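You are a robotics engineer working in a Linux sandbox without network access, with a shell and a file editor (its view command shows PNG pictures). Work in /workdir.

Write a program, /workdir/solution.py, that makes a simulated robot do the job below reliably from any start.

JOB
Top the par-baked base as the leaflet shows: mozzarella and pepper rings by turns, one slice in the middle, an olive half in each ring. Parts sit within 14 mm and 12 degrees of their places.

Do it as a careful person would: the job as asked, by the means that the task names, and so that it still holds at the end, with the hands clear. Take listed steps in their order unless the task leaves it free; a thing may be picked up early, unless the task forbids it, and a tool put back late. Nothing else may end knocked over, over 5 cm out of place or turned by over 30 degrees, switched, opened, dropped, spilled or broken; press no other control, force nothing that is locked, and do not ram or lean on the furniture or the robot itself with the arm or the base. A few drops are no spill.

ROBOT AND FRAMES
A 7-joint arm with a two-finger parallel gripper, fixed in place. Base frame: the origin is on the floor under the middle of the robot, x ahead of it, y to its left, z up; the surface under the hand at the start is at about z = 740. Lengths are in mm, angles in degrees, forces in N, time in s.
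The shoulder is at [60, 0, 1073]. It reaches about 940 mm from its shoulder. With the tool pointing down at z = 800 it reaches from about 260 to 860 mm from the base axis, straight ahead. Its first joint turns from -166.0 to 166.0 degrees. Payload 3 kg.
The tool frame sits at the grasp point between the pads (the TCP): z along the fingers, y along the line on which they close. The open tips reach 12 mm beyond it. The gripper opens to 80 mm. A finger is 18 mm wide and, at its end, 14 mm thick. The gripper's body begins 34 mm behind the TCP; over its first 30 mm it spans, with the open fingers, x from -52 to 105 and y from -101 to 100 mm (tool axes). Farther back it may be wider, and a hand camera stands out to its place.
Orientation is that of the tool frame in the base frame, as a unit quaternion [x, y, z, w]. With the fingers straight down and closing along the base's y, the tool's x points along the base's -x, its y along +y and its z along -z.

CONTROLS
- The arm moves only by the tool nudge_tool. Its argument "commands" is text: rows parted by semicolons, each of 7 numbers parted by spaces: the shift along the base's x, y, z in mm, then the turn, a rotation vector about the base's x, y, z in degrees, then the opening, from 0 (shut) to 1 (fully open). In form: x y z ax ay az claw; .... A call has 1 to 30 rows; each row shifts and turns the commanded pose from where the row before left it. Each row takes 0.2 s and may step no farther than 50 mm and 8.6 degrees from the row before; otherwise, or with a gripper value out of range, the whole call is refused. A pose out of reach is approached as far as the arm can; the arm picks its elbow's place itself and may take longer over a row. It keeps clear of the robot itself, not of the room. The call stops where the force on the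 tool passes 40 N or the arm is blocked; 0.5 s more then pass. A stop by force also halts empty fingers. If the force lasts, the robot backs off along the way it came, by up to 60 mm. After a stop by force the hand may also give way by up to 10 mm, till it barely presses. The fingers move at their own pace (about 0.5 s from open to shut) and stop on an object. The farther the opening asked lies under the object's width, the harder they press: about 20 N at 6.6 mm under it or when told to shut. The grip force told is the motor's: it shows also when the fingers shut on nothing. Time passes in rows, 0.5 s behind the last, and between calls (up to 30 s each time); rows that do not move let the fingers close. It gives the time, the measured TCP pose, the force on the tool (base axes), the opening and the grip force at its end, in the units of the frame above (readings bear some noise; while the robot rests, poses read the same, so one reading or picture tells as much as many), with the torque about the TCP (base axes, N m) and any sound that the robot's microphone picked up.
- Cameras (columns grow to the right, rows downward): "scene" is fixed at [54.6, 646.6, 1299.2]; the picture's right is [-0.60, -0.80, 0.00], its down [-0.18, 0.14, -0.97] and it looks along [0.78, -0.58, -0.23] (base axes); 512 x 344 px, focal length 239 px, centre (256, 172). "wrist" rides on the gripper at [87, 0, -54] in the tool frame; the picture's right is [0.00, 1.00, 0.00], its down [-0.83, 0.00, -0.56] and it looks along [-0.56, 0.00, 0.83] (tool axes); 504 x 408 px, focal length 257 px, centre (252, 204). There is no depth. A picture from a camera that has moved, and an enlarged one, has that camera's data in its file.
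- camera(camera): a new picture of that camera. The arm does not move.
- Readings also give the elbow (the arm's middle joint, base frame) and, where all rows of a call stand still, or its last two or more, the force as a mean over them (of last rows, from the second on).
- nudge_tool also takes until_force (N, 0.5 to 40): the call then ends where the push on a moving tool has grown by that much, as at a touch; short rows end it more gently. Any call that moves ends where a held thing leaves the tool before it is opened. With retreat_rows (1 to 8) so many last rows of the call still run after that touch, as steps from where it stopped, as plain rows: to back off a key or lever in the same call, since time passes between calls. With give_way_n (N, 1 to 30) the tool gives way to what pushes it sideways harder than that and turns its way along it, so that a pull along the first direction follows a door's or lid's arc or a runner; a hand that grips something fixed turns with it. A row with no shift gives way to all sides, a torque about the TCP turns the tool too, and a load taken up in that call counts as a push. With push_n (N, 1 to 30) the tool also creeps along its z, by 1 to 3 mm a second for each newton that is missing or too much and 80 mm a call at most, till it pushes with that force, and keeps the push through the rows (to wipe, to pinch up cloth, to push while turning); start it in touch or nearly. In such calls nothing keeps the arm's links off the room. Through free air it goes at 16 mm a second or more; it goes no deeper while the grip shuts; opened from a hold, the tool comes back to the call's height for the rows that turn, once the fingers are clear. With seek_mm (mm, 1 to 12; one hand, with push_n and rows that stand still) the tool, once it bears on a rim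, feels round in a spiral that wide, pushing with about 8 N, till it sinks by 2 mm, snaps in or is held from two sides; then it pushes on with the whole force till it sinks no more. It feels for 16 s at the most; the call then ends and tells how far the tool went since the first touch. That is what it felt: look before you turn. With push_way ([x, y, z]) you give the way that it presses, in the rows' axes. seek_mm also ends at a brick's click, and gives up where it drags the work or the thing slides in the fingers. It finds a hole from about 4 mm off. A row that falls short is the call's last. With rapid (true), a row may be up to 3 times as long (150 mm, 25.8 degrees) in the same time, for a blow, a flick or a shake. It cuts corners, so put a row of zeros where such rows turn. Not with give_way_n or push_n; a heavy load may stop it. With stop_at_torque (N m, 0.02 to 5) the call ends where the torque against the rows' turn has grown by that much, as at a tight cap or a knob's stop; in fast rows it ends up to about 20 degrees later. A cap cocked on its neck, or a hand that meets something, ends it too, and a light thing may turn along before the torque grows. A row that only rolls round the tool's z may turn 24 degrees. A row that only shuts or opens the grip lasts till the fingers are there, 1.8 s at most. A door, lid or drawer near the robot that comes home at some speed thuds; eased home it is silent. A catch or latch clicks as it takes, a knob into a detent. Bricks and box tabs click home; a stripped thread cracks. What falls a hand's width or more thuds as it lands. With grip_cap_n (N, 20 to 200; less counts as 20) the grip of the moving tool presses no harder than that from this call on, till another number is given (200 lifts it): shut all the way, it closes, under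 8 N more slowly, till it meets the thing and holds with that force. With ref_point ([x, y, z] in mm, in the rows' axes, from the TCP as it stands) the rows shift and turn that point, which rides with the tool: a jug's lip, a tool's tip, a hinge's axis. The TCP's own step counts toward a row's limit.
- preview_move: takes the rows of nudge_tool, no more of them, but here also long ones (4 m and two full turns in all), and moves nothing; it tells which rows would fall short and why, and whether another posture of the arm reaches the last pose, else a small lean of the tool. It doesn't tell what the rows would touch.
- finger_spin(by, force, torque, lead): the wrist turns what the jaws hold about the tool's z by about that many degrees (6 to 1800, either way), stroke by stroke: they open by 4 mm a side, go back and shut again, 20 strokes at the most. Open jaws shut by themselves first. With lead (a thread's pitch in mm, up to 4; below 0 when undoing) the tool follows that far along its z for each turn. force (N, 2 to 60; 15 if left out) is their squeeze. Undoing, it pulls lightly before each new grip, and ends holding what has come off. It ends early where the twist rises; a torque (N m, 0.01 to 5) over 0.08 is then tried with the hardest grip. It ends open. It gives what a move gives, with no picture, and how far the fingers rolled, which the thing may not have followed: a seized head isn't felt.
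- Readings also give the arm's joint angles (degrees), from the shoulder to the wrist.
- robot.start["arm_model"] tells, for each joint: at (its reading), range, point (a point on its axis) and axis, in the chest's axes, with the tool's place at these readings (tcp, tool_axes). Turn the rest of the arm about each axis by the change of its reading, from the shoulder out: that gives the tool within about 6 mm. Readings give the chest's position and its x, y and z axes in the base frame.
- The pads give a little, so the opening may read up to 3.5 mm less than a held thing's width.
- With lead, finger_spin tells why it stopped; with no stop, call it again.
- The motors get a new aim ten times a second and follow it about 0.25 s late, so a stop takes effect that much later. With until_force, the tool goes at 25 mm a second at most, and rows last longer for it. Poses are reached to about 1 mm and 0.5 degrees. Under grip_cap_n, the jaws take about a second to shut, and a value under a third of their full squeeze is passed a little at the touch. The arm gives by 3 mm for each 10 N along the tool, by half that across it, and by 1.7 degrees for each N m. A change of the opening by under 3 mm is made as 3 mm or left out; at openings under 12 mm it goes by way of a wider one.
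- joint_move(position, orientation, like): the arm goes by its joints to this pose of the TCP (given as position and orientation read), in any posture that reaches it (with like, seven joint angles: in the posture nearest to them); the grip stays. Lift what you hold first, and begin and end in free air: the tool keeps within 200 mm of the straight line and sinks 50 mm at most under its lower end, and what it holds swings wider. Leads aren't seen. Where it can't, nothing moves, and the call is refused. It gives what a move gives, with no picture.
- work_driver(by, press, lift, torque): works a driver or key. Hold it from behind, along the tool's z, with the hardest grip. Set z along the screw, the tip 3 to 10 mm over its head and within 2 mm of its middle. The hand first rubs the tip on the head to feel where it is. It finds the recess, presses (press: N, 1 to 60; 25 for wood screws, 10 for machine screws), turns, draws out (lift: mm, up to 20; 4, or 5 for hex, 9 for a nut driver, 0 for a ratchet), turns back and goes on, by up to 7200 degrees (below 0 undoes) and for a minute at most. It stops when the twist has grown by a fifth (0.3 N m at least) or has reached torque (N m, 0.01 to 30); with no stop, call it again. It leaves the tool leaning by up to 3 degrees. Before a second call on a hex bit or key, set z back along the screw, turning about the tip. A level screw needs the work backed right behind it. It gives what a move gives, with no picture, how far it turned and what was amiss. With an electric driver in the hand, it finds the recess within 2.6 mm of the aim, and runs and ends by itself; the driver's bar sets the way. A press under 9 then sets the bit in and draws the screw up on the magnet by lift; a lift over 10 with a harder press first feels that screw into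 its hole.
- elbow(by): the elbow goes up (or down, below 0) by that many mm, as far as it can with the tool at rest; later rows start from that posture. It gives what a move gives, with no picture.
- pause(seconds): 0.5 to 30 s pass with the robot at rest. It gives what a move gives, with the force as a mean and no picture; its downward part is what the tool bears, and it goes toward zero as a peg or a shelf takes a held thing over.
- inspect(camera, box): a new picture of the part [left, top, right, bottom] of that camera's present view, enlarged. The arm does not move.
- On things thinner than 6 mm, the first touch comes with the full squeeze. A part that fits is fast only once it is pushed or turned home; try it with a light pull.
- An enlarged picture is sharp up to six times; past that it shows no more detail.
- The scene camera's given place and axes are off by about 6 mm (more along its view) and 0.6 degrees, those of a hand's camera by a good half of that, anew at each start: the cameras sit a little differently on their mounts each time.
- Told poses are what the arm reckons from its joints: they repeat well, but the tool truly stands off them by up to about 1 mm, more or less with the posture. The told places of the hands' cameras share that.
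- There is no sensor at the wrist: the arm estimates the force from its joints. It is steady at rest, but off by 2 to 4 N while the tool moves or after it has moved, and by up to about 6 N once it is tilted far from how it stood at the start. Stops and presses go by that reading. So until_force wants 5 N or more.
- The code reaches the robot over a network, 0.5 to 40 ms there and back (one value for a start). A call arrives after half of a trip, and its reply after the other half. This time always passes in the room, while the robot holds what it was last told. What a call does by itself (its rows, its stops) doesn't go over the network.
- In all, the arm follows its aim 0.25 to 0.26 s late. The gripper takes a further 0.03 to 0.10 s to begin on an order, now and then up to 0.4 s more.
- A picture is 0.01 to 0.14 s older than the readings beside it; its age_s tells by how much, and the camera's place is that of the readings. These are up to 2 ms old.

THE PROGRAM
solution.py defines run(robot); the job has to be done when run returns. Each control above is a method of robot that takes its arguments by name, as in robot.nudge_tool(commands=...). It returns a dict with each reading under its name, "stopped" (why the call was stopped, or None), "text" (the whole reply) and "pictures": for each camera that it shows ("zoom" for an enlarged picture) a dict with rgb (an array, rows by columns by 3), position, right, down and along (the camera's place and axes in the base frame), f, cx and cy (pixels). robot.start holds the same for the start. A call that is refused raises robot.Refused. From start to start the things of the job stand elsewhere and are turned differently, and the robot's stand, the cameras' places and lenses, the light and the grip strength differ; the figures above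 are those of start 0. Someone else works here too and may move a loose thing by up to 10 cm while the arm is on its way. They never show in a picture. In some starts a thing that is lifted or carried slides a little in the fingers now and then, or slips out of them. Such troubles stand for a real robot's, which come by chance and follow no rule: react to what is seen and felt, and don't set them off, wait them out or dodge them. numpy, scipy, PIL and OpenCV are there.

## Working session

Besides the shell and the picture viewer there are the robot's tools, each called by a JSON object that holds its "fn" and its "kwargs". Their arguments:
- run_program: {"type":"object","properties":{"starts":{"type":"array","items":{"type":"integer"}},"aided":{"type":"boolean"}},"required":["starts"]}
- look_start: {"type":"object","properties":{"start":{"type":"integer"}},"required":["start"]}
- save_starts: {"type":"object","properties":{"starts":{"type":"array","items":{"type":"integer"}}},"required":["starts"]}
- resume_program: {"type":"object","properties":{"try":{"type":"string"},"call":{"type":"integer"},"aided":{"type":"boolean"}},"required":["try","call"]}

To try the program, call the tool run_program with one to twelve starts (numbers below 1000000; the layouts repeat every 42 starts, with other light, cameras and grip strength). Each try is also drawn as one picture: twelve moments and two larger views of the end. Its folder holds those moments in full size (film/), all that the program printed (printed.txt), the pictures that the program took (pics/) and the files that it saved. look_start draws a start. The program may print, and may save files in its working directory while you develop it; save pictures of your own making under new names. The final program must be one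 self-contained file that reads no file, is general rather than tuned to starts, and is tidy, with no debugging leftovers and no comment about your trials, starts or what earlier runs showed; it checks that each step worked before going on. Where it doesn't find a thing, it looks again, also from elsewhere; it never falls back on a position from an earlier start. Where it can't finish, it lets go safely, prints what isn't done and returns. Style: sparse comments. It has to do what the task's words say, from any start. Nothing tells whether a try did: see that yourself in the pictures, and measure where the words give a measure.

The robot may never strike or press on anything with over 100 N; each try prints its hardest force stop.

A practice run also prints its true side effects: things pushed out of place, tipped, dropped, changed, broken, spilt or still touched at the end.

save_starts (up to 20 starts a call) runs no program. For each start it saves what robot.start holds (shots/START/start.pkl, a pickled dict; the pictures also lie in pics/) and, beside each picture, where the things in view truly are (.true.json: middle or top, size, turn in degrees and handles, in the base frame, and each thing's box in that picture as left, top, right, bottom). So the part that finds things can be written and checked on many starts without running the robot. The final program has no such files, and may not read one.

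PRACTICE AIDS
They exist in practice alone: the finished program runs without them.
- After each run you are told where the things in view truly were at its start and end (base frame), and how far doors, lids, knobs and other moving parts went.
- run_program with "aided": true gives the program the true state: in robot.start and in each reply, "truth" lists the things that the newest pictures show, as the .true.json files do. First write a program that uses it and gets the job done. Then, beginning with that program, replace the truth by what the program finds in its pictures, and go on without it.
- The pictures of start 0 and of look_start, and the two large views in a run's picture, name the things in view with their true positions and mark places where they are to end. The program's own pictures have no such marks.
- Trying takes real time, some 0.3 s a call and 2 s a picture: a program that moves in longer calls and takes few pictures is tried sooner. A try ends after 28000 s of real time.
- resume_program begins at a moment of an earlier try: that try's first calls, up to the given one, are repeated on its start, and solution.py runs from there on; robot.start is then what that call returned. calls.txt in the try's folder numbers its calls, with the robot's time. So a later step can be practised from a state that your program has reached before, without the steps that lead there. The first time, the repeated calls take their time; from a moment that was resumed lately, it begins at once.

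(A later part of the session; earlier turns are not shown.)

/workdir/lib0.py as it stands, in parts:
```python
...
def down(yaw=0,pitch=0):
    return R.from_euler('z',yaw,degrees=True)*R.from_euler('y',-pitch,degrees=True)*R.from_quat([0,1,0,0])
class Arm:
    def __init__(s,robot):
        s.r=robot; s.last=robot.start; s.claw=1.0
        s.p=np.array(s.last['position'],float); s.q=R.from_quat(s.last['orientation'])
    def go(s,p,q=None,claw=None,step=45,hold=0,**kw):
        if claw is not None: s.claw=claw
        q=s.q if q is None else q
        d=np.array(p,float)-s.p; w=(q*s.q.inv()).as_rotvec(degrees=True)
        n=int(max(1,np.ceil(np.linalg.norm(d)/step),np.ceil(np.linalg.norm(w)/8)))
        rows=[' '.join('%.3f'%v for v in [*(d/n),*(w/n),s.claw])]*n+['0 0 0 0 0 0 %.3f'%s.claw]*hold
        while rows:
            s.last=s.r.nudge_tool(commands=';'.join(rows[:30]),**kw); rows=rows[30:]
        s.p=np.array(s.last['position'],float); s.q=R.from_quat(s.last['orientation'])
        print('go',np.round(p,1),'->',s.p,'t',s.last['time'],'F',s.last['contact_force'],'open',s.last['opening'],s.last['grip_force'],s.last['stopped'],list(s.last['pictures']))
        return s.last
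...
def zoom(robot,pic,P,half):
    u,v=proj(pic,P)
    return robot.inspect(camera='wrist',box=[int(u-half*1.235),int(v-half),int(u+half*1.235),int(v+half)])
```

{"fn": "run_program", "kwargs": {"starts": [9], "aided": true}}

```text
start 9: the program ran to its end; ended at 286 s after 347 calls; force stops 6, the hardest at 40 N; side effects: topping olive1 broken; topping olive3 broken; topping olive4 broken; picture: runs/013_start9/film.png
truly, at the start (base frame, mm): mozzarella slice middle [589.0, 276.0, 749.0], turned -45.0 degrees; mozzarella slice middle [632.0, 356.0, 749.0], turned 53.0 degrees; mozzarella slice middle [674.0, 276.0, 749.0], turned 9.0 degrees; mozzarella slice middle [718.0, 356.0, 749.0], turned 171.0 degrees; mozzarella slice middle [759.0, 275.0, 749.0], turned -162.0 degrees; green pepper ring middle [752.0, -200.0, 748.0], turned 45.0 degrees; green pepper ring middle [770.0, -283.0, 748.0], turned -104.0 degrees; green pepper ring middle [667.0, -187.0, 748.0], turned 78.0 degrees; green pepper ring middle [677.0, -306.0, 748.0], turned 163.0 degrees; black olive half middle [609.0, -205.0, 749.0], turned 178.0 degrees; black olive half middle [609.0, -275.0, 749.0], turned 168.0 degrees; black olive half middle [567.0, -205.0, 749.0], turned 167.0 degrees; black olive half middle [567.0, -275.0, 749.0], turned 165.0 degrees; white tray middle [667.0, -240.0, 745.0], turned -90.0 degrees
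truly, at the end (base frame, mm): mozzarella slice middle [589.0, 276.0, 749.0], turned -45.0 degrees; mozzarella slice middle [632.0, 356.0, 749.0], turned 53.0 degrees; mozzarella slice middle [674.0, 276.0, 749.0], turned 9.0 degrees; mozzarella slice middle [718.0, 356.0, 749.0], turned 171.0 degrees; mozzarella slice middle [759.0, 275.0, 749.0], turned -162.0 degrees; green pepper ring middle [752.0, -201.0, 748.0], turned 45.0 degrees; green pepper ring middle [770.0, -284.0, 748.0], turned -104.0 degrees; green pepper ring middle [667.0, -189.0, 748.0], turned 78.0 degrees; green pepper ring middle [678.0, -308.0, 748.0], turned 164.0 degrees; black olive half middle [490.0, 3.0, 745.0], turned 135.0 degrees; black olive half middle [470.0, 3.0, 744.0], turned 164.0 degrees; black olive half middle [474.0, -34.0, 745.0], turned 4.0 degrees; par-baked base middle [662.0, 30.0, 759.0], turned -90.0 degrees; round serving board middle [662.0, 30.0, 746.0], turned -90.0 degrees; white tray middle [667.0, -242.0, 745.0], turned -90.0 degrees; black tray middle [674.0, 316.0, 745.0], turned -90.0 degrees
02 -1.000e-01  7.689e+02] t 262.7 F [1.3, 0.6, 0.8] open 8.6 0.0 None []
go [ 4.805e+02 -1.000e-01  7.689e+02] -> [ 4.805e+02 -1.000e-01  7.688e+02] t 263.6 F [1.6, 0.2, 0.0] open 23.8 0.0 None []
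===== 0 7.1 10 |    1/1 z-38.7 w8.6 F0 |   -3/176 z-40.8 w8.6 F0 |   -4/176 z-24.8 w23.8 F0
go [ 4.805e+02 -1.000e-01  8.000e+02] -> [ 4.810e+02 -2.000e-01  7.998e+02] t 264.3 F [-0.1, 0.0, 0.6] open 23.8 0.0 None []
go [472.   3. 800.] -> [471.4   2.7 800.1] t 265.6 F [0.7, -0.7, -0.2] open 33.7 0.0 None []
go [472.   3. 775.] -> [472.7   3.9 774.7] t 267.3 F [0.6, 0.7, -0.7] open 33.7 0.1 None []
go [472.    3.  756.3] -> [472.2   5.  760.3] t 268.4 F [0.0, 7.0, 12.5] open 32.7 0.1 None []
go [472.2   5.  760.3] -> [471.5   2.1 757.7] t 269.5 F [1.3, -1.1, 4.0] open 13.9 0.9 None []
go [472.   3. 785.] -> [471.5   3.5 783.3] t 270.4 F [0.8, 0.0, -0.3] open 13.9 0.1 None []
go [ 480 -200  785] -> [ 480.9 -199.5  785.2] t 272.5 F [-0.4, 1.0, 0.1] open 13.9 0.0 None []
go [ 480.  -200.   765.3] -> [ 479.2 -199.6  765.6] t 273.7 F [0.7, 0.0, 0.7] open 13.9 0.0 None []
go [ 479.2 -199.6  765.6] -> [ 479.2 -199.6  765.7] t 274.6 F [0.6, -0.1, 0.8] open 23.8 0.0 None []
===== 45 8.0 14 |  -36/176 z-39.3 w13.9 F0 |   80/1 z-40.2 w13.9 F0 |   80/1 z-20.7 w23.8 F0
go [ 479.2 -199.6  800. ] -> [ 479.7 -200.1  799.9] t 275.3 F [-0.1, -0.2, 0.2] open 23.8 0.0 None []
go [ 464. -193.  800.] -> [ 464.4 -192.9  800.6] t 276.5 F [2.0, -0.1, -0.3] open 34.0 0.0 None []
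go [ 464. -193.  775.] -> [ 463.5 -193.9  773.9] t 277.5 F [0.3, 0.1, 1.2] open 34.0 0.0 None []
go [ 464.  -193.   756.3] -> [ 464.1 -192.1  757.2] t 278.6 F [0.6, 0.1, 0.5] open 34.0 0.0 None []
go [ 464.1 -192.1  757.2] -> [ 464.8 -192.2  759.7] t 280.2 F [0.6, 1.1, 8.5] open 16.5 11.1 None []
go [ 464. -193.  785.] -> [ 464.  -192.7  760.4] t 281.1 F [0.9, 0.0, 2.5] open 17.2 0.3 stopped in row 1: the held thing left the tool; the commanded pose is now the measured one []
go [480   0 785] -> [4.796e+02 6.000e-01 7.850e+02] t 283.2 F [0.8, -0.1, 0.6] open 16.8 0.1 None []
go [480.    0.  765.3] -> [ 4.795e+02 -2.000e-01  7.649e+02] t 284.4 F [1.2, -0.4, 0.4] open 16.8 0.1 None []
go [ 4.795e+02 -2.000e-01  7.649e+02] -> [ 4.795e+02 -2.000e-01  7.649e+02] t 285.3 F [1.3, -0.4, 0.3] open 23.8 0.1 None []
===== 90 4.9 17 |   87/1 z-15.4 w17.2 F0 |  -56/3 z-40.0 w16.8 F0 |  -56/3 z-19.9 w23.8 F0
go [ 4.795e+02 -2.000e-01  8.000e+02] -> [4.804e+02 1.000e-01 8.006e+02] t 286.0 F [1.1, 0.8, 0.6] open 23.8 0.0 None []
```

```bash
cd /workdir; grep -vE "^go" runs/013_start9/printed.txt | cut -c1-1500
```

```text
{'stopped': None, 'text': 'would fall short: row 1, 2 (row 1: the arm is stretched; short by 22.0 mm and 0.0 degrees; no clear posture reaches the last pose from here)', 'would fall short': 'row 1, 2 (row 1: the arm is stretched; short by 22.0 mm and 0.0 degrees; no clear posture reaches the last pose from here)', 'truth': [{'name': 'mozzarella slice', 'centre': [589.0, 276.0, 749.0], 'size': [46.0, 46.0, 10.0], 'yaw': -45.0, 'tilt': 0, 'foot_top_z': [744.0, 754.0]}, {'name': 'mozzarella slice', 'centre': [632.0, 356.0, 749.0], 'size': [46.0, 46.0, 10.0], 'yaw': 53.0, 'tilt': 0, 'foot_top_z': [744.0, 754.0]}, {'name': 'mozzarella slice', 'centre': [674.0, 276.0, 749.0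], 'size': [46.0, 46.0, 10.0], 'yaw': 9.0, 'tilt': 0, 'foot_top_z': [744.0, 754.0]}, {'name': 'mozzarella slice', 'centre': [718.0, 356.0, 749.0], 'size': [46.0, 46.0, 10.0], 'yaw': 171.0, 'tilt': 0, 'foot_top_z': [744.0, 754.0]}, {'name': 'mozzarella slice', 'centre': [759.0, 275.0, 749.0], 'size': [46.0, 46.0, 10.0], 'yaw': -162.0, 'tilt': 0, 'foot_top_z': [744.0, 754.0]}, {'name': 'green pepper ring', 'centre': [752.0, -200.0, 748.0], 'size': [52.0, 52.0, 9.0], 'yaw': 45.0, 'tilt': 0, 'foot_top_z': [744.0, 753.0]}, {'name': 'green pepper ring', 'centre': [770.0, -283.0, 748.0], 'size': [52.0, 52.0, 9.0], 'yaw': -104.0, 'tilt': 0, 'foot_top_z': [744.0, 753.0]}, {'name': 'green pepper ring', 'centre': [667.0, -187.0, 748.0], 'size': [52.0, 52.0, 9.0], 'yaw': 78.0, 'tilt': 0, 'foot_top_z': [744.0, 753.0]}, {'name
===== 0 0.6 14 |    0/1 z-5.6 w15.8 F12 |    0/1 z-6.2 w15.8 F12 |    0/0 z-17.8 w23.8 F0
===== 0 1.2 14 |    0/0 z-7.9 w15.8 F14 |    0/0 z-8.1 w15.8 F14 |    0/0 z-17.8 w23.8 F0
===== 0 1.8 0 |    0/6 z-7.3 w9.9 F43 |    0/7 z-7.7 w9.6 F43 |    0/3 z-17.5 w23.8 F0
===== 0 1.8 0 |    5/5 z-11.5 w9.2 F44 |    4/4 z-10.9 w9.2 F43 |    5/3 z-17.9 w24.4 F0
===== 0 1.1 15.5 |    0/3 z-39.5 w15.2 F0 |   43/0 z-36.6 w15.2 F0 |   43/0 z-14.3 w24.4 F0
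===== 5 4.1 14 |   -5/1 z-7.4 w15.5 F13 |  -48/3 z-40.8 w15.5 F14 |  -49/3 z-17.3 w23.8 F0
===== -5 9.9 14 |    5/3 z-40.3 w13.5 F0 |  -73/0 z-35.8 w13.5 F0 | none
===== 10 0.8 14 |   -8/3 z-40.3 w13.5 F0 |    8/180 z-40.1 w13.5 F0 |    8/180 z-17.5 w23.8 F0
===== -10 1.6 14 |    9/179 z-8.1 w15.8 F11 |   10/179 z-7.9 w15.8 F12 |    9/144 z-8.9 w23.8 F0
===== 10 1.8 0 |   -4/4 z-8.9 w14.2 F43 |    1/88 z-4.7 w14.2 F43 |   -4/3 z-17.5 w24.1 F0
===== -10 1.0 0 |    3/1 z-8.5 w14.9 F43 |    4/1 z-8.9 w14.9 F43 |    2/114 z-15.7 w23.8 F0
===== 20 0.8 14 |    0/91 z-36.6 w13.9 F0 |   13/0 z-35.6 w13.9 F0 |   13/0 z-13.7 w23.8 F0
===== 30 4.0 14 |  -30/0 z-7.2 w16.2 F20 |   -6/0 z-8.1 w15.2 F12 |   -4/26 z-11.1 w24.4 F0
===== 45 0.9 14 |  -18/16 z7.2 w16.2 F14 |  -18/16 z7.2 w15.8 F14 |  -18/0 z-18.0 w24.1 F0
===== 60 1.2 14 |  -60/2 z-7.3 w16.8 F21 |  -59/2 z-6.7 w16.8 F21 |   14/142 z-19.2 w23.8 F0
===== 75 9.5 18 |  -78/173 z-40.6 w17.5 F0 |  -18/0 z-36.2 w17.5 F0 | none
===== 90 8.8 19 |  -88/159 z-33.7 w18.8 F0 |  -29/0 z-35.4 w18.8 F0 |  -29/0 z-13.9 w23.8 F0
===== 0 4.0 14 |    1/1 z-4.2 w15.8 F15 |    1/1 z-4.2 w15.8 F16 |    9/30 z-7.9 w23.8 F0
===== 0 6.6 14 |   38/54 z-2.6 w16.2 F18 |   38/54 z-2.4 w16.2 F19 |   41/1 z-19.8 w24.1 F0
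===== 0 5.2 13 |    1/1 z-40.5 w12.9 F0 |    7/176 z-40.2 w12.9 F0 |    8/176 z-22.6 w24.1 F0
===== 0 9.0 12 |  -11/176 z-40.6 w12.5 F0 |   -7/1 z-40.1 w12.5 F0 |   -7/1 z-22.4 w24.4 F0
===== 0 7.1 10 |    1/1 z-38.7 w8.6 F0 |   -3/176 z-40.8 w8.6 F0 |   -4/176 z-24.8 w23.8 F0
===== 45 8.0 14 |  -36/176 z-39.3 w13.9 F0 |   80/1 z-40.2 w13.9 F0 |   80/1 z-20.7 w23.8 F0
===== 90 4.9 17 |   87/1 z-15.4 w17.2 F0 |  -56/3 z-40.0 w16.8 F0 |  -56/3 z-19.9 w23.8 F0
```

```bash
cd /workdir; cat lib0.py - > solution.py <<'E'
def run(robot):
    a=Arm(robot)
    def get(p,name='olive',r=30):
        T=[t for t in robot.camera(camera='wrist')['truth'] if name in t['name'] and np.hypot(t['centre'][0]-p[0],t['centre'][1]-p[1])<r]
        return min(T,key=lambda t:np.hypot(t['centre'][0]-p[0],t['centre'][1]-p[1])) if T else None
    def yaw(): 
        x=a.q.apply([-1,0,0]); return np.degrees(np.arctan2(x[1],x[0]))
    def rel(t):
        if not t: return 'none'
        d=a.q.inv().apply(np.array(t['centre'])-a.p)
        return '%4d/%d xyz %.1f %.1f %.1f w%.1f F%.0f'%((t['yaw']-yaw()+90)%180-90,t['tilt'],*d,a.last['opening'],a.last['grip_force'])
    a.go([500,-260,900],down(0))
    O=[t for t in robot.camera(camera='wrist')['truth'] if 'olive' in t['name']]
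    O.sort(key=lambda t:t['centre'][0])
    sets=[[(0,2,14,0),(0,2,15,0),(4,2,14,0),(-4,2,14,0),(8,2,14,0),(-8,2,14,0),(12,2,14,0),(-15,2,14,0),(0,2,13,0)],
          [(0,2,14,3),(0,2,14,-5),(0,3,14,0),(0,4,14,0),(0,5,14,0),(0,6,13,0),(0,7,12,0)],
          [(20,2,14,0),(30,2,14,0),(45,2,15,0),(60,2,16,0),(75,2,18,0),(90,2,19,0),(90,3.5,18,0)],
          [(0,2,14,0),(0,2,14,0),(0,2,14,0),(3,2,14,0),(-3,2,14,0),(6,2,15,0),(-6,2,15,0)]]
    for k,(t,S) in enumerate(zip(O,sets)):
        p=t['centre'][:2]; z=t['foot_top_z'][0]; y=(t['yaw']+90)%180-90
        a.go([*a.p[:2],800])
        a.go([*p,800],down(y),30/80); a.go([*p,z+14],step=15,hold=1); a.go(a.p,claw=14/80); a.go([*p,790]); p=[430,-200+100*k]; a.go([*p,790]); a.go([*p,755],step=15); a.go(a.p,claw=32/80)
        for off,h,w,dx in S:
            a.go([*a.p[:2],800],claw=34/80)
            t=get(p)
            if not t or t['tilt']>10: print('lost',t); break
            p=np.array(t['centre'][:2])
            y=(t['yaw']+off+90)%180-90
            p=p+dx*np.array([np.cos(np.radians(y)),np.sin(np.radians(y))])
            a.go([*p,775],down(y)); a.go([*p,752.3+h],step=10,hold=1); h2=a.p[2]-752.3
            a.go(a.p,claw=w/80,hold=1)
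            a.go([*p,785],step=15); s1=rel(get(p))
            q=[520 if p[0]<480 else 430,-200+100*k]
            if s1=='none' or a.last['grip_force']<1: print('=====',off,round(h2,1),w,dx,'missed',s1); continue
            a.go([q[0]-50,q[1],785],down(y+(60 if y<0 else -60)),step=30); a.go([*q,785]); s2=rel(get(q))
            pic=robot.camera(camera='wrist')['pictures']['wrist']; zoom(robot,pic,a.p-[0,0,9],60)
            a.go([*q,752.3+h+9],step=15,hold=1); a.go(a.p,claw=24/80); a.go([*q,790]); s3=rel(get(q)); 
            print('=====',off,round(h2,1),w,dx,'|',s1,'|',s2,'|',s3)
            p=q
E
```

```text
(no output)
```

{"fn": "run_program", "kwargs": {"starts": [9], "aided": true}}

```text
start 9: the program ran to its end; ended at 85 s after 95 calls; force stops 1, the hardest at 40 N; side effects: none; picture: runs/014_start9/film.png
truly, at the start (base frame, mm): mozzarella slice middle [589.0, 276.0, 749.0], turned -45.0 degrees; mozzarella slice middle [632.0, 356.0, 749.0], turned 53.0 degrees; mozzarella slice middle [674.0, 276.0, 749.0], turned 9.0 degrees; mozzarella slice middle [718.0, 356.0, 749.0], turned 171.0 degrees; mozzarella slice middle [759.0, 275.0, 749.0], turned -162.0 degrees; green pepper ring middle [752.0, -200.0, 748.0], turned 45.0 degrees; green pepper ring middle [770.0, -283.0, 748.0], turned -104.0 degrees; green pepper ring middle [667.0, -187.0, 748.0], turned 78.0 degrees; green pepper ring middle [677.0, -306.0, 748.0], turned 163.0 degrees; black olive half middle [609.0, -205.0, 749.0], turned 178.0 degrees; black olive half middle [609.0, -275.0, 749.0], turned 168.0 degrees; black olive half middle [567.0, -205.0, 749.0], turned 167.0 degrees; black olive half middle [567.0, -275.0, 749.0], turned 165.0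 degrees; white tray middle [667.0, -240.0, 745.0], turned -90.0 degrees
truly, at the end (base frame, mm): mozzarella slice middle [589.0, 276.0, 749.0], turned -45.0 degrees; mozzarella slice middle [632.0, 356.0, 749.0], turned 53.0 degrees; mozzarella slice middle [674.0, 276.0, 749.0], turned 9.0 degrees; mozzarella slice middle [718.0, 356.0, 749.0], turned 171.0 degrees; mozzarella slice middle [759.0, 275.0, 749.0], turned -162.0 degrees; par-baked base middle [662.0, 30.0, 759.0], turned -90.0 degrees; round serving board middle [662.0, 30.0, 746.0], turned -90.0 degrees; black tray middle [674.0, 316.0, 745.0], turned -90.0 degrees; white tray middle [439.0, -331.0, 745.0], turned -151.0 degrees
.] -> [ 566.7 -274.9  757.4] t 56.9 F [1.1, -0.3, 0.6] open 29.7 0.0 None []
go [ 566.7 -274.9  757.4] -> [ 566.7 -274.9  757.4] t 58.0 F [1.2, -0.1, 0.6] open 13.9 0.1 None []
go [ 567. -275.  790.] -> [ 567.  -274.2  790. ] t 58.7 F [1.2, 0.3, 0.2] open 13.9 0.1 None []
go [ 430 -100  790] -> [ 429.9 -101.3  790.1] t 60.2 F [0.3, -0.3, 0.7] open 13.9 0.0 None []
go [ 430 -100  755] -> [ 430.1 -100.4  754.7] t 61.3 F [0.3, -0.4, 0.4] open 13.9 0.0 None []
go [ 430.1 -100.4  754.7] -> [ 430.7 -100.1  754.9] t 62.2 F [-0.2, -0.6, 0.2] open 31.7 0.1 None []
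go [ 430.7 -100.1  800. ] -> [ 430.4 -100.2  800.3] t 63.2 F [-0.6, 0.1, 0.3] open 34.6 0.0 None []
lost None
go [ 430.4 -100.2  800. ] -> [430.5 -99.8 800.1] t 63.9 F [-0.5, 0.1, 0.6] open 34.6 0.1 None []
go [ 609. -205.  800.] -> [ 608.6 -205.7  799.5] t 65.4 F [0.4, -0.6, 0.7] open 29.7 0.0 None []
go [ 609. -205.  758.] -> [ 608.8 -204.6  758.3] t 66.7 F [0.6, -0.6, 0.2] open 29.7 0.0 None []
go [ 608.8 -204.6  758.3] -> [ 608.8 -204.5  758.4] t 67.6 F [0.6, -0.5, 0.2] open 13.9 0.0 None []
go [ 609. -205.  790.] -> [ 609.3 -204.7  790.5] t 68.3 F [-0.3, 0.0, 0.1] open 13.9 0.0 None []
go [430   0 790] -> [429.7  -0.  789.8] t 70.4 F [0.3, -0.1, 1.5] open 13.9 0.1 None []
go [430   0 755] -> [ 4.301e+02 -4.000e-01  7.549e+02] t 71.5 F [0.6, 0.3, 0.0] open 13.9 0.0 None []
go [ 4.301e+02 -4.000e-01  7.549e+02] -> [ 4.301e+02 -5.000e-01  7.549e+02] t 72.6 F [0.5, 0.5, -0.1] open 31.7 0.1 None []
go [ 4.301e+02 -5.000e-01  8.000e+02] -> [ 4.303e+02 -6.000e-01  7.998e+02] t 74.0 F [0.2, 0.7, 0.9] open 34.6 0.0 None []
lost None
go [ 4.303e+02 -6.000e-01  8.000e+02] -> [ 4.303e+02 -6.000e-01  7.998e+02] t 74.7 F [0.3, 0.7, 0.7] open 34.6 0.1 None []
go [ 609. -275.  800.] -> [ 609.2 -275.1  800. ] t 76.8 F [0.2, -0.5, 0.9] open 29.7 0.2 None []
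go [ 609. -275.  758.] -> [ 609.2 -274.7  758.1] t 78.1 F [-0.7, -0.6, 0.3] open 29.7 0.0 None []
go [ 609.2 -274.7  758.1] -> [ 609.2 -274.7  758.1] t 79.0 F [-0.6, -0.5, 0.4] open 13.9 0.0 None []
go [ 609. -275.  790.] -> [ 608.4 -274.8  790.2] t 79.9 F [0.9, 0.6, 1.0] open 13.9 0.0 None []
go [430 100 790] -> [429.9 100.8 790.1] t 82.4 F [-0.4, -0.7, 1.2] open 13.9 0.0 None []
go [430 100 755] -> [430.4  99.7 754.8] t 83.5 F [-0.4, -0.5, 0.4] open 13.9 0.0 None []
go [430.4  99.7 754.8] -> [430.4  99.6 754.8] t 84.4 F [-0.5, -0.3, 0.5] open 31.7 0.1 None []
go [430.4  99.6 800. ] -> [430.8  98.8 800.3] t 85.3 F [0.1, -0.3, -0.2] open 34.6 0.1 None []
lost None
```

```bash
cd /workdir; grep -vE "^go" runs/014_start9/printed.txt | cut -c1-200
```

```text
===== 0 2.3 14 0 |    0/3 xyz -0.3 -0.3 8.0 w15.8 F12 |    0/3 xyz -1.3 0.3 8.7 w15.8 F12 |    0/0 xyz -1.9 -0.1 45.6 w23.8 F0
===== 0 10.7 15 0 missed    7/0 xyz 2.5 0.6 31.0 w15.5 F0
===== 4 11.2 14 0 missed   -3/0 xyz -0.0 0.4 40.2 w14.5 F0
===== -4 10.7 14 0 missed   17/0 xyz 3.4 1.7 30.9 w13.9 F0
===== 8 3.7 14 0 |   -3/2 xyz -0.5 2.0 11.5 w18.5 F20 | none | none
lost None
lost None
lost None
lost None
```

```bash
cd /workdir; sed -n 1,70p runs/014_start9/printed.txt | cut -c1-170
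```

```text
go [ 500 -260  900] -> [ 499.7 -260.7  900.9] t 1.5 F [-0.4, -0.6, 1.2] open 79.9 0.1 None []
go [ 499.7 -260.7  800. ] -> [ 500.2 -260.   799.3] t 2.7 F [0.5, 0.2, 0.4] open 79.9 0.0 None []
go [ 567. -205.  800.] -> [ 566.3 -204.7  800. ] t 4.1 F [-0.5, -0.2, 0.3] open 30.4 0.0 None []
go [ 567. -205.  758.] -> [ 567.2 -205.6  757.5] t 5.4 F [0.5, -0.1, 0.1] open 30.4 0.2 None []
go [ 567.2 -205.6  757.5] -> [ 567.2 -205.6  757.5] t 6.5 F [0.6, 0.0, 0.1] open 15.8 13.6 None []
go [ 567. -205.  790.] -> [ 566.4 -204.6  791.3] t 7.2 F [-0.1, -0.4, 0.3] open 15.8 13.0 None []
go [ 430 -200  790] -> [ 430.  -199.9  789.4] t 8.5 F [0.8, -0.2, -0.2] open 15.8 13.7 None []
go [ 430 -200  755] -> [ 430.7 -200.2  754.8] t 9.6 F [0.6, 0.2, 0.9] open 15.8 13.6 None []
go [ 430.7 -200.2  754.8] -> [ 430.6 -200.2  754.9] t 10.5 F [0.8, 0.2, 1.0] open 31.7 0.1 None []
go [ 430.6 -200.2  800. ] -> [ 430.8 -200.1  799.9] t 11.4 F [1.0, 0.8, 0.0] open 34.6 0.0 None []
go [ 430. -200.  775.] -> [ 430.2 -200.1  774.8] t 12.2 F [0.6, -1.3, 0.8] open 34.6 0.0 None []
go [ 430.  -200.   754.3] -> [ 429.4 -200.7  754.6] t 13.4 F [0.6, -0.7, 0.5] open 34.6 0.0 None []
go [ 429.4 -200.7  754.6] -> [ 429.4 -200.6  754.6] t 14.6 F [0.5, -0.8, 0.4] open 15.8 11.9 None []
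go [ 430. -200.  785.] -> [ 430.7 -199.6  785. ] t 15.7 F [0.8, 1.5, 0.2] open 15.8 11.7 None []
go [ 470 -200  785] -> [ 469.2 -200.8  785.3] t 17.8 F [0.6, -0.5, 0.1] open 15.8 12.2 None []
go [ 520 -200  785] -> [ 519.4 -200.1  784.7] t 18.7 F [1.3, 0.5, 0.2] open 15.8 12.5 None []
go [ 520.  -200.   763.3] -> [ 520.6 -199.7  763.5] t 19.9 F [0.1, -0.8, 0.3] open 15.8 11.9 None []
go [ 520.6 -199.7  763.5] -> [ 520.6 -199.7  763.4] t 20.6 F [0.3, -1.0, 0.4] open 23.8 0.1 None []
go [ 520 -200  790] -> [ 519.6 -200.1  790.6] t 21.3 F [-0.2, 0.6, -0.6] open 23.8 0.1 None []
===== 0 2.3 14 0 |    0/3 xyz -0.3 -0.3 8.0 w15.8 F12 |    0/3 xyz -1.3 0.3 8.7 w15.8 F12 |    0/0 xyz -1.9 -0.1 45.6 w23.8 F0
go [ 519.6 -200.1  800. ] -> [ 520.1 -199.8  799.8] t 22.5 F [0.2, -0.5, -0.4] open 33.7 0.0 None []
go [ 521. -199.  775.] -> [ 521.1 -199.5  774.1] t 23.2 F [0.4, 0.6, 0.7] open 33.7 0.0 None []
go [ 521.  -199.   754.3] -> [ 521.6 -199.4  763. ] t 24.4 F [-4.2, 0.2, 19.3] open 33.3 0.0 None []
go [ 521.6 -199.4  763. ] -> [ 523.3 -200.7  763.1] t 25.5 F [0.9, -2.7, 18.6] open 15.8 1.3 None []
go [ 521. -199.  785.] -> [ 518.1 -196.6  776. ] t 26.4 F [0.6, -0.4, -0.2] open 15.5 0.2 None []
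===== 0 10.7 15 0 missed    7/0 xyz 2.5 0.6 31.0 w15.5 F0
go [ 518.1 -196.6  800. ] -> [ 518.2 -196.8  800.3] t 27.1 F [-0.6, 0.0, 0.4] open 34.3 0.0 None []
go [ 516. -198.  775.] -> [ 516.4 -197.9  775.7] t 28.0 F [0.4, 0.8, 1.3] open 34.3 0.0 None []
go [ 516.  -198.   754.3] -> [ 516.4 -197.9  763.5] t 29.1 F [0.6, 0.1, -0.1] open 34.3 0.1 stopped in row 4: the force on the tool passed its limit at 40 N (the readings
go [ 516.4 -197.9  763.5] -> [ 516.4 -197.9  763.4] t 30.2 F [0.7, -0.1, -0.3] open 14.5 0.0 None []
go [ 516. -198.  785.] -> [ 516.3 -198.2  785.2] t 31.2 F [0.1, -0.2, -0.2] open 14.5 0.1 None []
===== 4 11.2 14 0 missed   -3/0 xyz -0.0 0.4 40.2 w14.5 F0
go [ 516.3 -198.2  800. ] -> [ 516.1 -197.9  799.7] t 31.9 F [-0.1, -0.1, 0.0] open 34.3 0.1 None []
go [ 516. -198.  775.] -> [ 516.  -198.3  774.9] t 32.6 F [0.2, 0.7, 1.3] open 34.3 0.0 None []
go [ 516.  -198.   754.3] -> [ 516.7 -198.2  763. ] t 33.9 F [-4.9, 1.4, 22.3] open 33.7 0.1 None []
go [ 516.7 -198.2  763. ] -> [ 519.4 -199.4  763.2] t 35.0 F [1.1, -0.9, 21.6] open 13.9 0.2 None []
go [ 516. -198.  785.] -> [ 512.5 -195.5  775.9] t 35.9 F [0.0, 0.2, 0.0] open 13.9 0.1 None []
===== -4 10.7 14 0 missed   17/0 xyz 3.4 1.7 30.9 w13.9 F0
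go [ 512.5 -195.5  800. ] -> [ 512.6 -195.6  800.1] t 37.2 F [0.4, -1.1, 0.0] open 33.7 0.0 None []
go [ 509. -197.  775.] -> [ 509.4 -197.4  775.3] t 38.5 F [0.7, -0.3, 0.8] open 33.7 0.1 None []
go [ 509.  -197.   754.3] -> [ 508.8 -197.5  756. ] t 39.8 F [0.2, -0.5, 3.9] open 33.7 0.2 None []
go [ 508.8 -197.5  756. ] -> [ 509.8 -197.2  756.6] t 45.5 F [-0.6, -0.9, 4.9] open 18.5 21.5 None []
go [ 509. -197.  785.] -> [ 507.9 -197.   781.5] t 46.4 F [-0.1, -0.9, -1.9] open 18.5 20.1 None []
go [ 380 -200  785] -> [ 379.5 -200.   786.5] t 48.5 F [-0.2, 0.0, 1.2] open 13.9 0.2 None []
go [ 430 -200  785] -> [ 430.8 -200.4  783.7] t 49.5 F [0.3, -0.6, 0.7] open 13.9 0.0 None []
go [ 430.  -200.   763.3] -> [ 429.4 -200.   763.5] t 50.6 F [0.6, -0.3, 0.2] open 13.9 0.0 None []
go [ 429.4 -200.   763.5] -> [ 429.3 -200.   763.5] t 51.5 F [0.4, -0.3, 0.2] open 23.8 0.1 None []
go [ 430 -200  790] -> [ 430.  -199.7  790.2] t 52.3 F [1.1, -0.4, 0.1] open 23.8 0.0 None []
===== 8 3.7 14 0 |   -3/2 xyz -0.5 2.0 11.5 w18.5 F20 | none | none
go [ 430.  -199.7  800. ] -> [ 430.3 -199.7  799.5] t 53.6 F [-0.1, -0.8, 0.1] open 33.7 0.1 None []
lost None
go [ 430.3 -199.7  800. ] -> [ 430.4 -199.8  800.6] t 54.3 F [0.2, -0.5, -0.1] open 33.7 0.1 None []
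go [ 567. -275.  800.] -> [ 566.7 -275.1  800.6] t 55.6 F [0.1, 0.0, 0.8] open 29.7 0.0 None []
go [ 567. -275.  758.] -> [ 566.7 -274.9  757.4] t 56.9 F [1.1, -0.3, 0.6] open 29.7 0.0 None []
go [ 566.7 -274.9  757.4] -> [ 566.7 -274.9  757.4] t 58.0 F [1.2, -0.1, 0.6] open 13.9 0.1 None []
go [ 567. -275.  790.] -> [ 567.  -274.2  790. ] t 58.7 F [1.2, 0.3, 0.2] open 13.9 0.1 None []
go [ 430 -100  790] -> [ 429.9 -101.3  790.1] t 60.2 F [0.3, -0.3, 0.7] open 13.9 0.0 None []
go [ 430 -100  755] -> [ 430.1 -100.4  754.7] t 61.3 F [0.3, -0.4, 0.4] open 13.9 0.0 None []
go [ 430.1 -100.4  754.7] -> [ 430.7 -100.1  754.9] t 62.2 F [-0.2, -0.6, 0.2] open 31.7 0.1 None []
go [ 430.7 -100.1  800. ] -> [ 430.4 -100.2  800.3] t 63.2 F [-0.6, 0.1, 0.3] open 34.6 0.0 None []
lost None
go [ 430.4 -100.2  800. ] -> [430.5 -99.8 800.1] t 63.9 F [-0.5, 0.1, 0.6] open 34.6 0.1 None []
go [ 609. -205.  800.] -> [ 608.6 -205.7  799.5] t 65.4 F [0.4, -0.6, 0.7] open 29.7 0.0 None []
go [ 609. -205.  758.] -> [ 608.8 -204.6  758.3] t 66.7 F [0.6, -0.6, 0.2] open 29.7 0.0 None []
go [ 608.8 -204.6  758.3] -> [ 608.8 -204.5  758.4] t 67.6 F [0.6, -0.5, 0.2] open 13.9 0.0 None []
go [ 609. -205.  790.] -> [ 609.3 -204.7  790.5] t 68.3 F [-0.3, 0.0, 0.1] open 13.9 0.0 None []
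go [430   0 790] -> [429.7  -0.  789.8] t 70.4 F [0.3, -0.1, 1.5] open 13.9 0.1 None []
go [430   0 755] -> [ 4.301e+02 -4.000e-01  7.549e+02] t 71.5 F [0.6, 0.3, 0.0] open 13.9 0.0 None []
go [ 4.301e+02 -4.000e-01  7.549e+02] -> [ 4.301e+02 -5.000e-01  7.549e+02] t 72.6 F [0.5, 0.5, -0.1] open 31.7 0.1 None []
go [ 4.301e+02 -5.000e-01  8.000e+02] -> [ 4.303e+02 -6.000e-01  7.998e+02] t 74.0 F [0.2, 0.7, 0.9] open 34.6 0.0 None []
```

View /workdir/runs/014_start9/film.png

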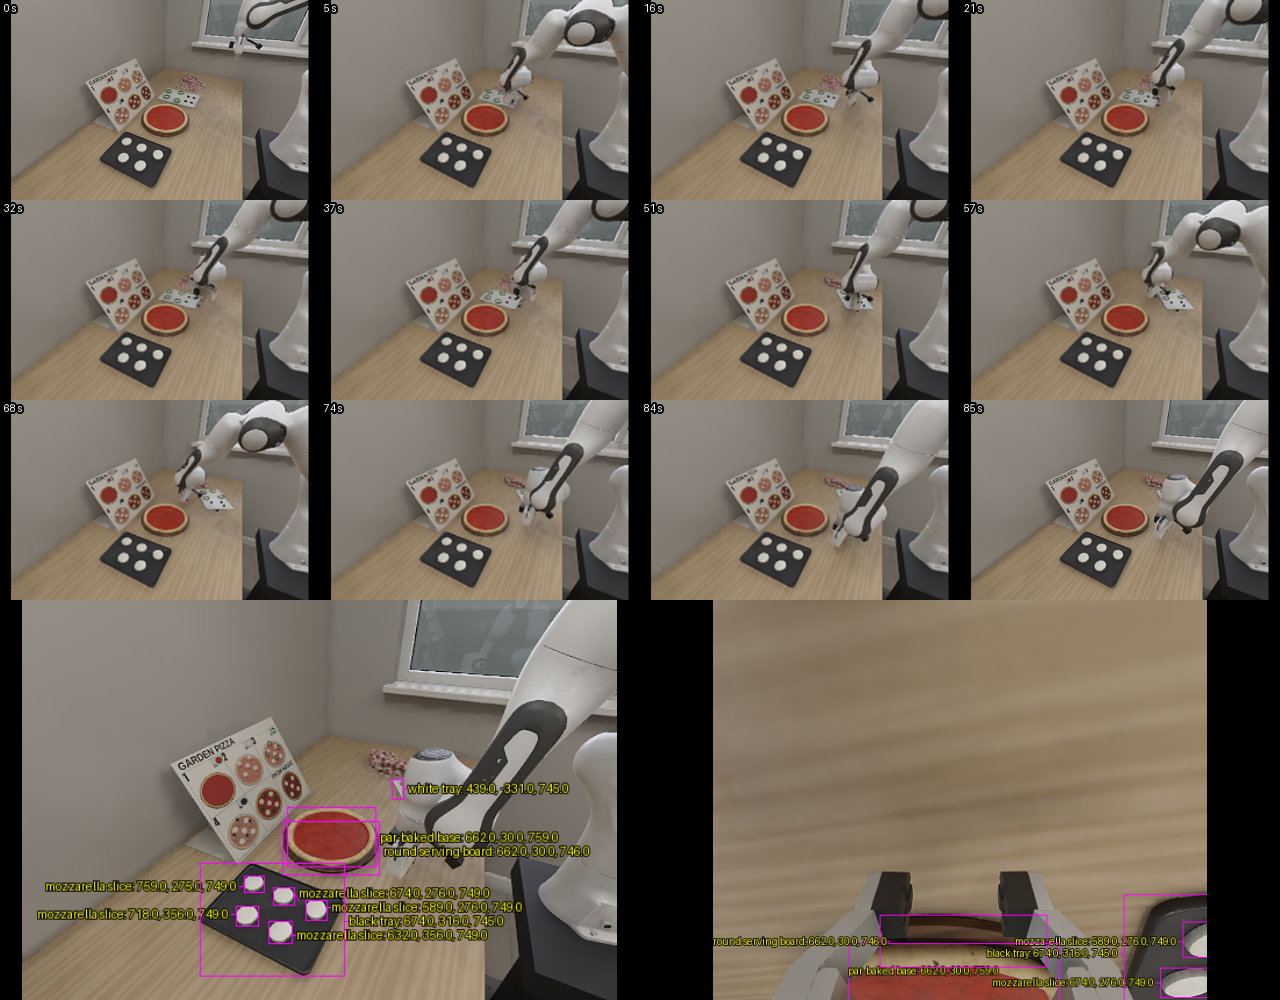

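```bash
cd /workdir; python3 - <<'E'
s=open('solution.py').read()
s=s.replace("q=[520 if p[0]<480 else 430,-200+100*k]","q=[460 if p[0]<430 else 400,-200+100*k]").replace("p=[430,-200+100*k]","p=[400,-200+100*k]")
old="        s.p=np.array(s.last['position'],float); s.q=R.from_quat(s.last['orientation'])\n        print("
new="        s.m=np.array(s.last['position'],float)\n        s.p=np.array(p,float); s.q=q\n        if s.last['stopped']: s.p=s.m; s.q=R.from_quat(s.last['orientation'])\n        print("
s=s.replace(old,new).replace("'->',s.p,'t'","'->',np.round(s.m-p,1),np.round((R.from_quat(s.last['orientation'])*q.inv()).as_rotvec(degrees=True),1),'t'").replace("h2=a.p[2]","h2=a.m[2]").replace("np.array(t['centre'])-a.p)","np.array(t['centre'])-a.m)")
open('solution.py','w').write(s)
open('lib0.py','w').write(s[:s.index('def run')])
E
```

```text
(no output)
```

{"fn": "run_program", "kwargs": {"starts": [9], "aided": true}}

```text
start 9: the program ran to its end; ended at 367 s after 484 calls; force stops 0; side effects: none; picture: runs/015_start9/film.png
truly, at the start (base frame, mm): mozzarella slice middle [589.0, 276.0, 749.0], turned -45.0 degrees; mozzarella slice middle [632.0, 356.0, 749.0], turned 53.0 degrees; mozzarella slice middle [674.0, 276.0, 749.0], turned 9.0 degrees; mozzarella slice middle [718.0, 356.0, 749.0], turned 171.0 degrees; mozzarella slice middle [759.0, 275.0, 749.0], turned -162.0 degrees; green pepper ring middle [752.0, -200.0, 748.0], turned 45.0 degrees; green pepper ring middle [770.0, -283.0, 748.0], turned -104.0 degrees; green pepper ring middle [667.0, -187.0, 748.0], turned 78.0 degrees; green pepper ring middle [677.0, -306.0, 748.0], turned 163.0 degrees; black olive half middle [609.0, -205.0, 749.0],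 turned 178.0 degrees; black olive half middle [609.0, -275.0, 749.0], turned 168.0 degrees; black olive half middle [567.0, -205.0, 749.0], turned 167.0 degrees; black olive half middle [567.0, -275.0, 749.0], turned 165.0 degrees; white tray middle [667.0, -240.0, 745.0], turned -90.0 degrees
truly, at the end (base frame, mm): mozzarella slice middle [589.0, 276.0, 749.0], turned -45.0 degrees; mozzarella slice middle [632.0, 356.0, 749.0], turned 53.0 degrees; mozzarella slice middle [674.0, 276.0, 749.0], turned 9.0 degrees; mozzarella slice middle [718.0, 356.0, 749.0], turned 171.0 degrees; mozzarella slice middle [759.0, 275.0, 749.0], turned -162.0 degrees; green pepper ring middle [752.0, -200.0, 748.0], turned 45.0 degrees; green pepper ring middle [770.0, -283.0, 748.0], turned -104.0 degrees; green pepper ring middle [667.0, -187.0, 748.0], turned 78.0 degrees; green pepper ring middle [677.0, -306.0, 748.0], turned 163.0 degrees; black olive half middle [460.0, 1.0, 745.0], turned 140.0 degrees; black olive half middle [460.0, 102.0, 745.0], turned -134.0 degrees; par-baked base middle [662.0, 30.0, 759.0], turned -90.0 degrees; round serving board middle [662.0, 30.0, 746.0], turned -90.0 degrees; black tray middle [674.0, 316.0, 745.0], turned -90.0 degrees; white tray middle [667.0, -240.0, 745.0], turned -90.0 degrees
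= -3 2.3 14 0 |    4/1 xyz -2.5 0.1 8.4 w15.8 F12 |    4/0 xyz -3.0 0.4 9.1 w15.8 F12 |    4/0 xyz -2.8 0.6 44.6 w23.8 F0
go [460. 100. 800.] -> [-2.2  0.2  0.2] [-0.1 -0.1 -0.1] t 344.8 F [0.2, -1.0, 0.2] open 33.7 0.1 None []
go [459. 102. 775.] -> [-2.3  0.  -0.4] [-0.2 -0.1  0.1] t 345.8 F [0.8, -0.6, 0.3] open 33.7 0.0 None []
go [459.  102.  754.3] -> [-2.   0.1  0.2] [-0.2 -0.2 -0. ] t 347.1 F [0.0, 0.4, 0.3] open 33.7 0.0 None []
go [459.  102.  754.3] -> [-2.   0.2  0.2] [-0.2 -0.2 -0. ] t 348.2 F [-0.1, 0.6, 0.3] open 16.2 5.8 None []
go [459. 102. 785.] -> [-2.3  0.   0.2] [-0.2 -0.2 -0. ] t 349.3 F [0.3, -0.2, -0.1] open 16.2 5.9 None []
go [350 100 785] -> [-2.2  0.5 -0.1] [-0.2  0.  -0.1] t 351.5 F [-0.6, -0.9, 0.2] open 16.2 6.1 None []
go [400 100 785] -> [-1.4  0.  -0.5] [-0.2  0.2 -0. ] t 352.4 F [-0.8, -0.1, -0.1] open 16.2 6.1 None []
go [400.  100.  763.3] -> [-2.   0.2 -0.1] [-0.2  0.  -0. ] t 353.6 F [1.1, 0.3, -0.1] open 16.2 6.2 None []
go [400.  100.  763.3] -> [-2.   0.2 -0.1] [-0.2  0.  -0. ] t 354.3 F [0.9, 0.3, 0.0] open 24.4 0.1 None []
go [400 100 790] -> [-1.5  0.1 -0.3] [-0.2  0.  -0. ] t 355.0 F [0.7, -0.4, -0.2] open 24.4 0.0 None []
===== 6 2.2 15 0 |   -7/2 xyz -1.6 -0.4 8.2 w16.2 F6 |   -7/2 xyz -0.4 0.1 8.5 w16.2 F6 |   -7/0 xyz -0.5 -0.0 44.7 w24.4 F0
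go [400. 100. 800.] -> [-1.7  0.  -0.2] [-0.2  0.  -0. ] t 356.2 F [1.5, -1.6, 0.2] open 34.3 0.0 None []
go [399. 100. 775.] -> [-2.3  0.6 -0.6] [-0.1  0.  -0.4] t 357.1 F [0.9, 0.1, 0.6] open 34.3 0.1 None []
go [399.  100.  754.3] -> [-2.   0.5 -0.3] [-0.1  0.  -0.2] t 358.4 F [1.0, 0.3, 0.8] open 34.3 0.1 None []
go [399.  100.  754.3] -> [-2.1  0.5 -0.3] [-0.1  0.  -0.2] t 359.8 F [1.0, 0.4, 0.8] open 15.8 9.7 None []
go [399. 100. 785.] -> [-2.1  0.1 -0.5] [-0.1  0.  -0.2] t 360.9 F [0.3, -0.8, 1.1] open 15.8 9.9 None []
go [410 100 785] -> [-1.6  0.1 -0.2] [ 0.2  0.2 -0.2] t 363.0 F [0.4, -0.9, -0.7] open 15.8 9.5 None []
go [460 100 785] -> [-1.6  0.1 -0.3] [ 0.1  0.1 -0.5] t 363.9 F [0.6, 0.1, -0.2] open 15.8 9.2 None []
go [460.  100.  763.3] -> [-1.7  0.9  0.1] [-0.1  0.1 -0.2] t 365.1 F [1.1, -0.8, 0.2] open 15.8 9.5 None []
go [460.  100.  763.3] -> [-1.7  0.9  0.1] [-0.1  0.1 -0.2] t 366.2 F [1.2, -0.6, 0.2] open 23.8 0.1 None []
go [460 100 790] -> [-1.8  0.1 -0.3] [-0.1  0.1 -0.2] t 366.9 F [1.1, -0.3, 0.4] open 23.8 0.0 None []
===== -6 1.7 15 0 |    7/6 xyz -2.4 -0.3 7.5 w15.8 F10 |    7/6 xyz -2.4 0.5 7.7 w15.8 F9 |    7/0 xyz -2.6 0.3 44.7 w23.8 F0
```

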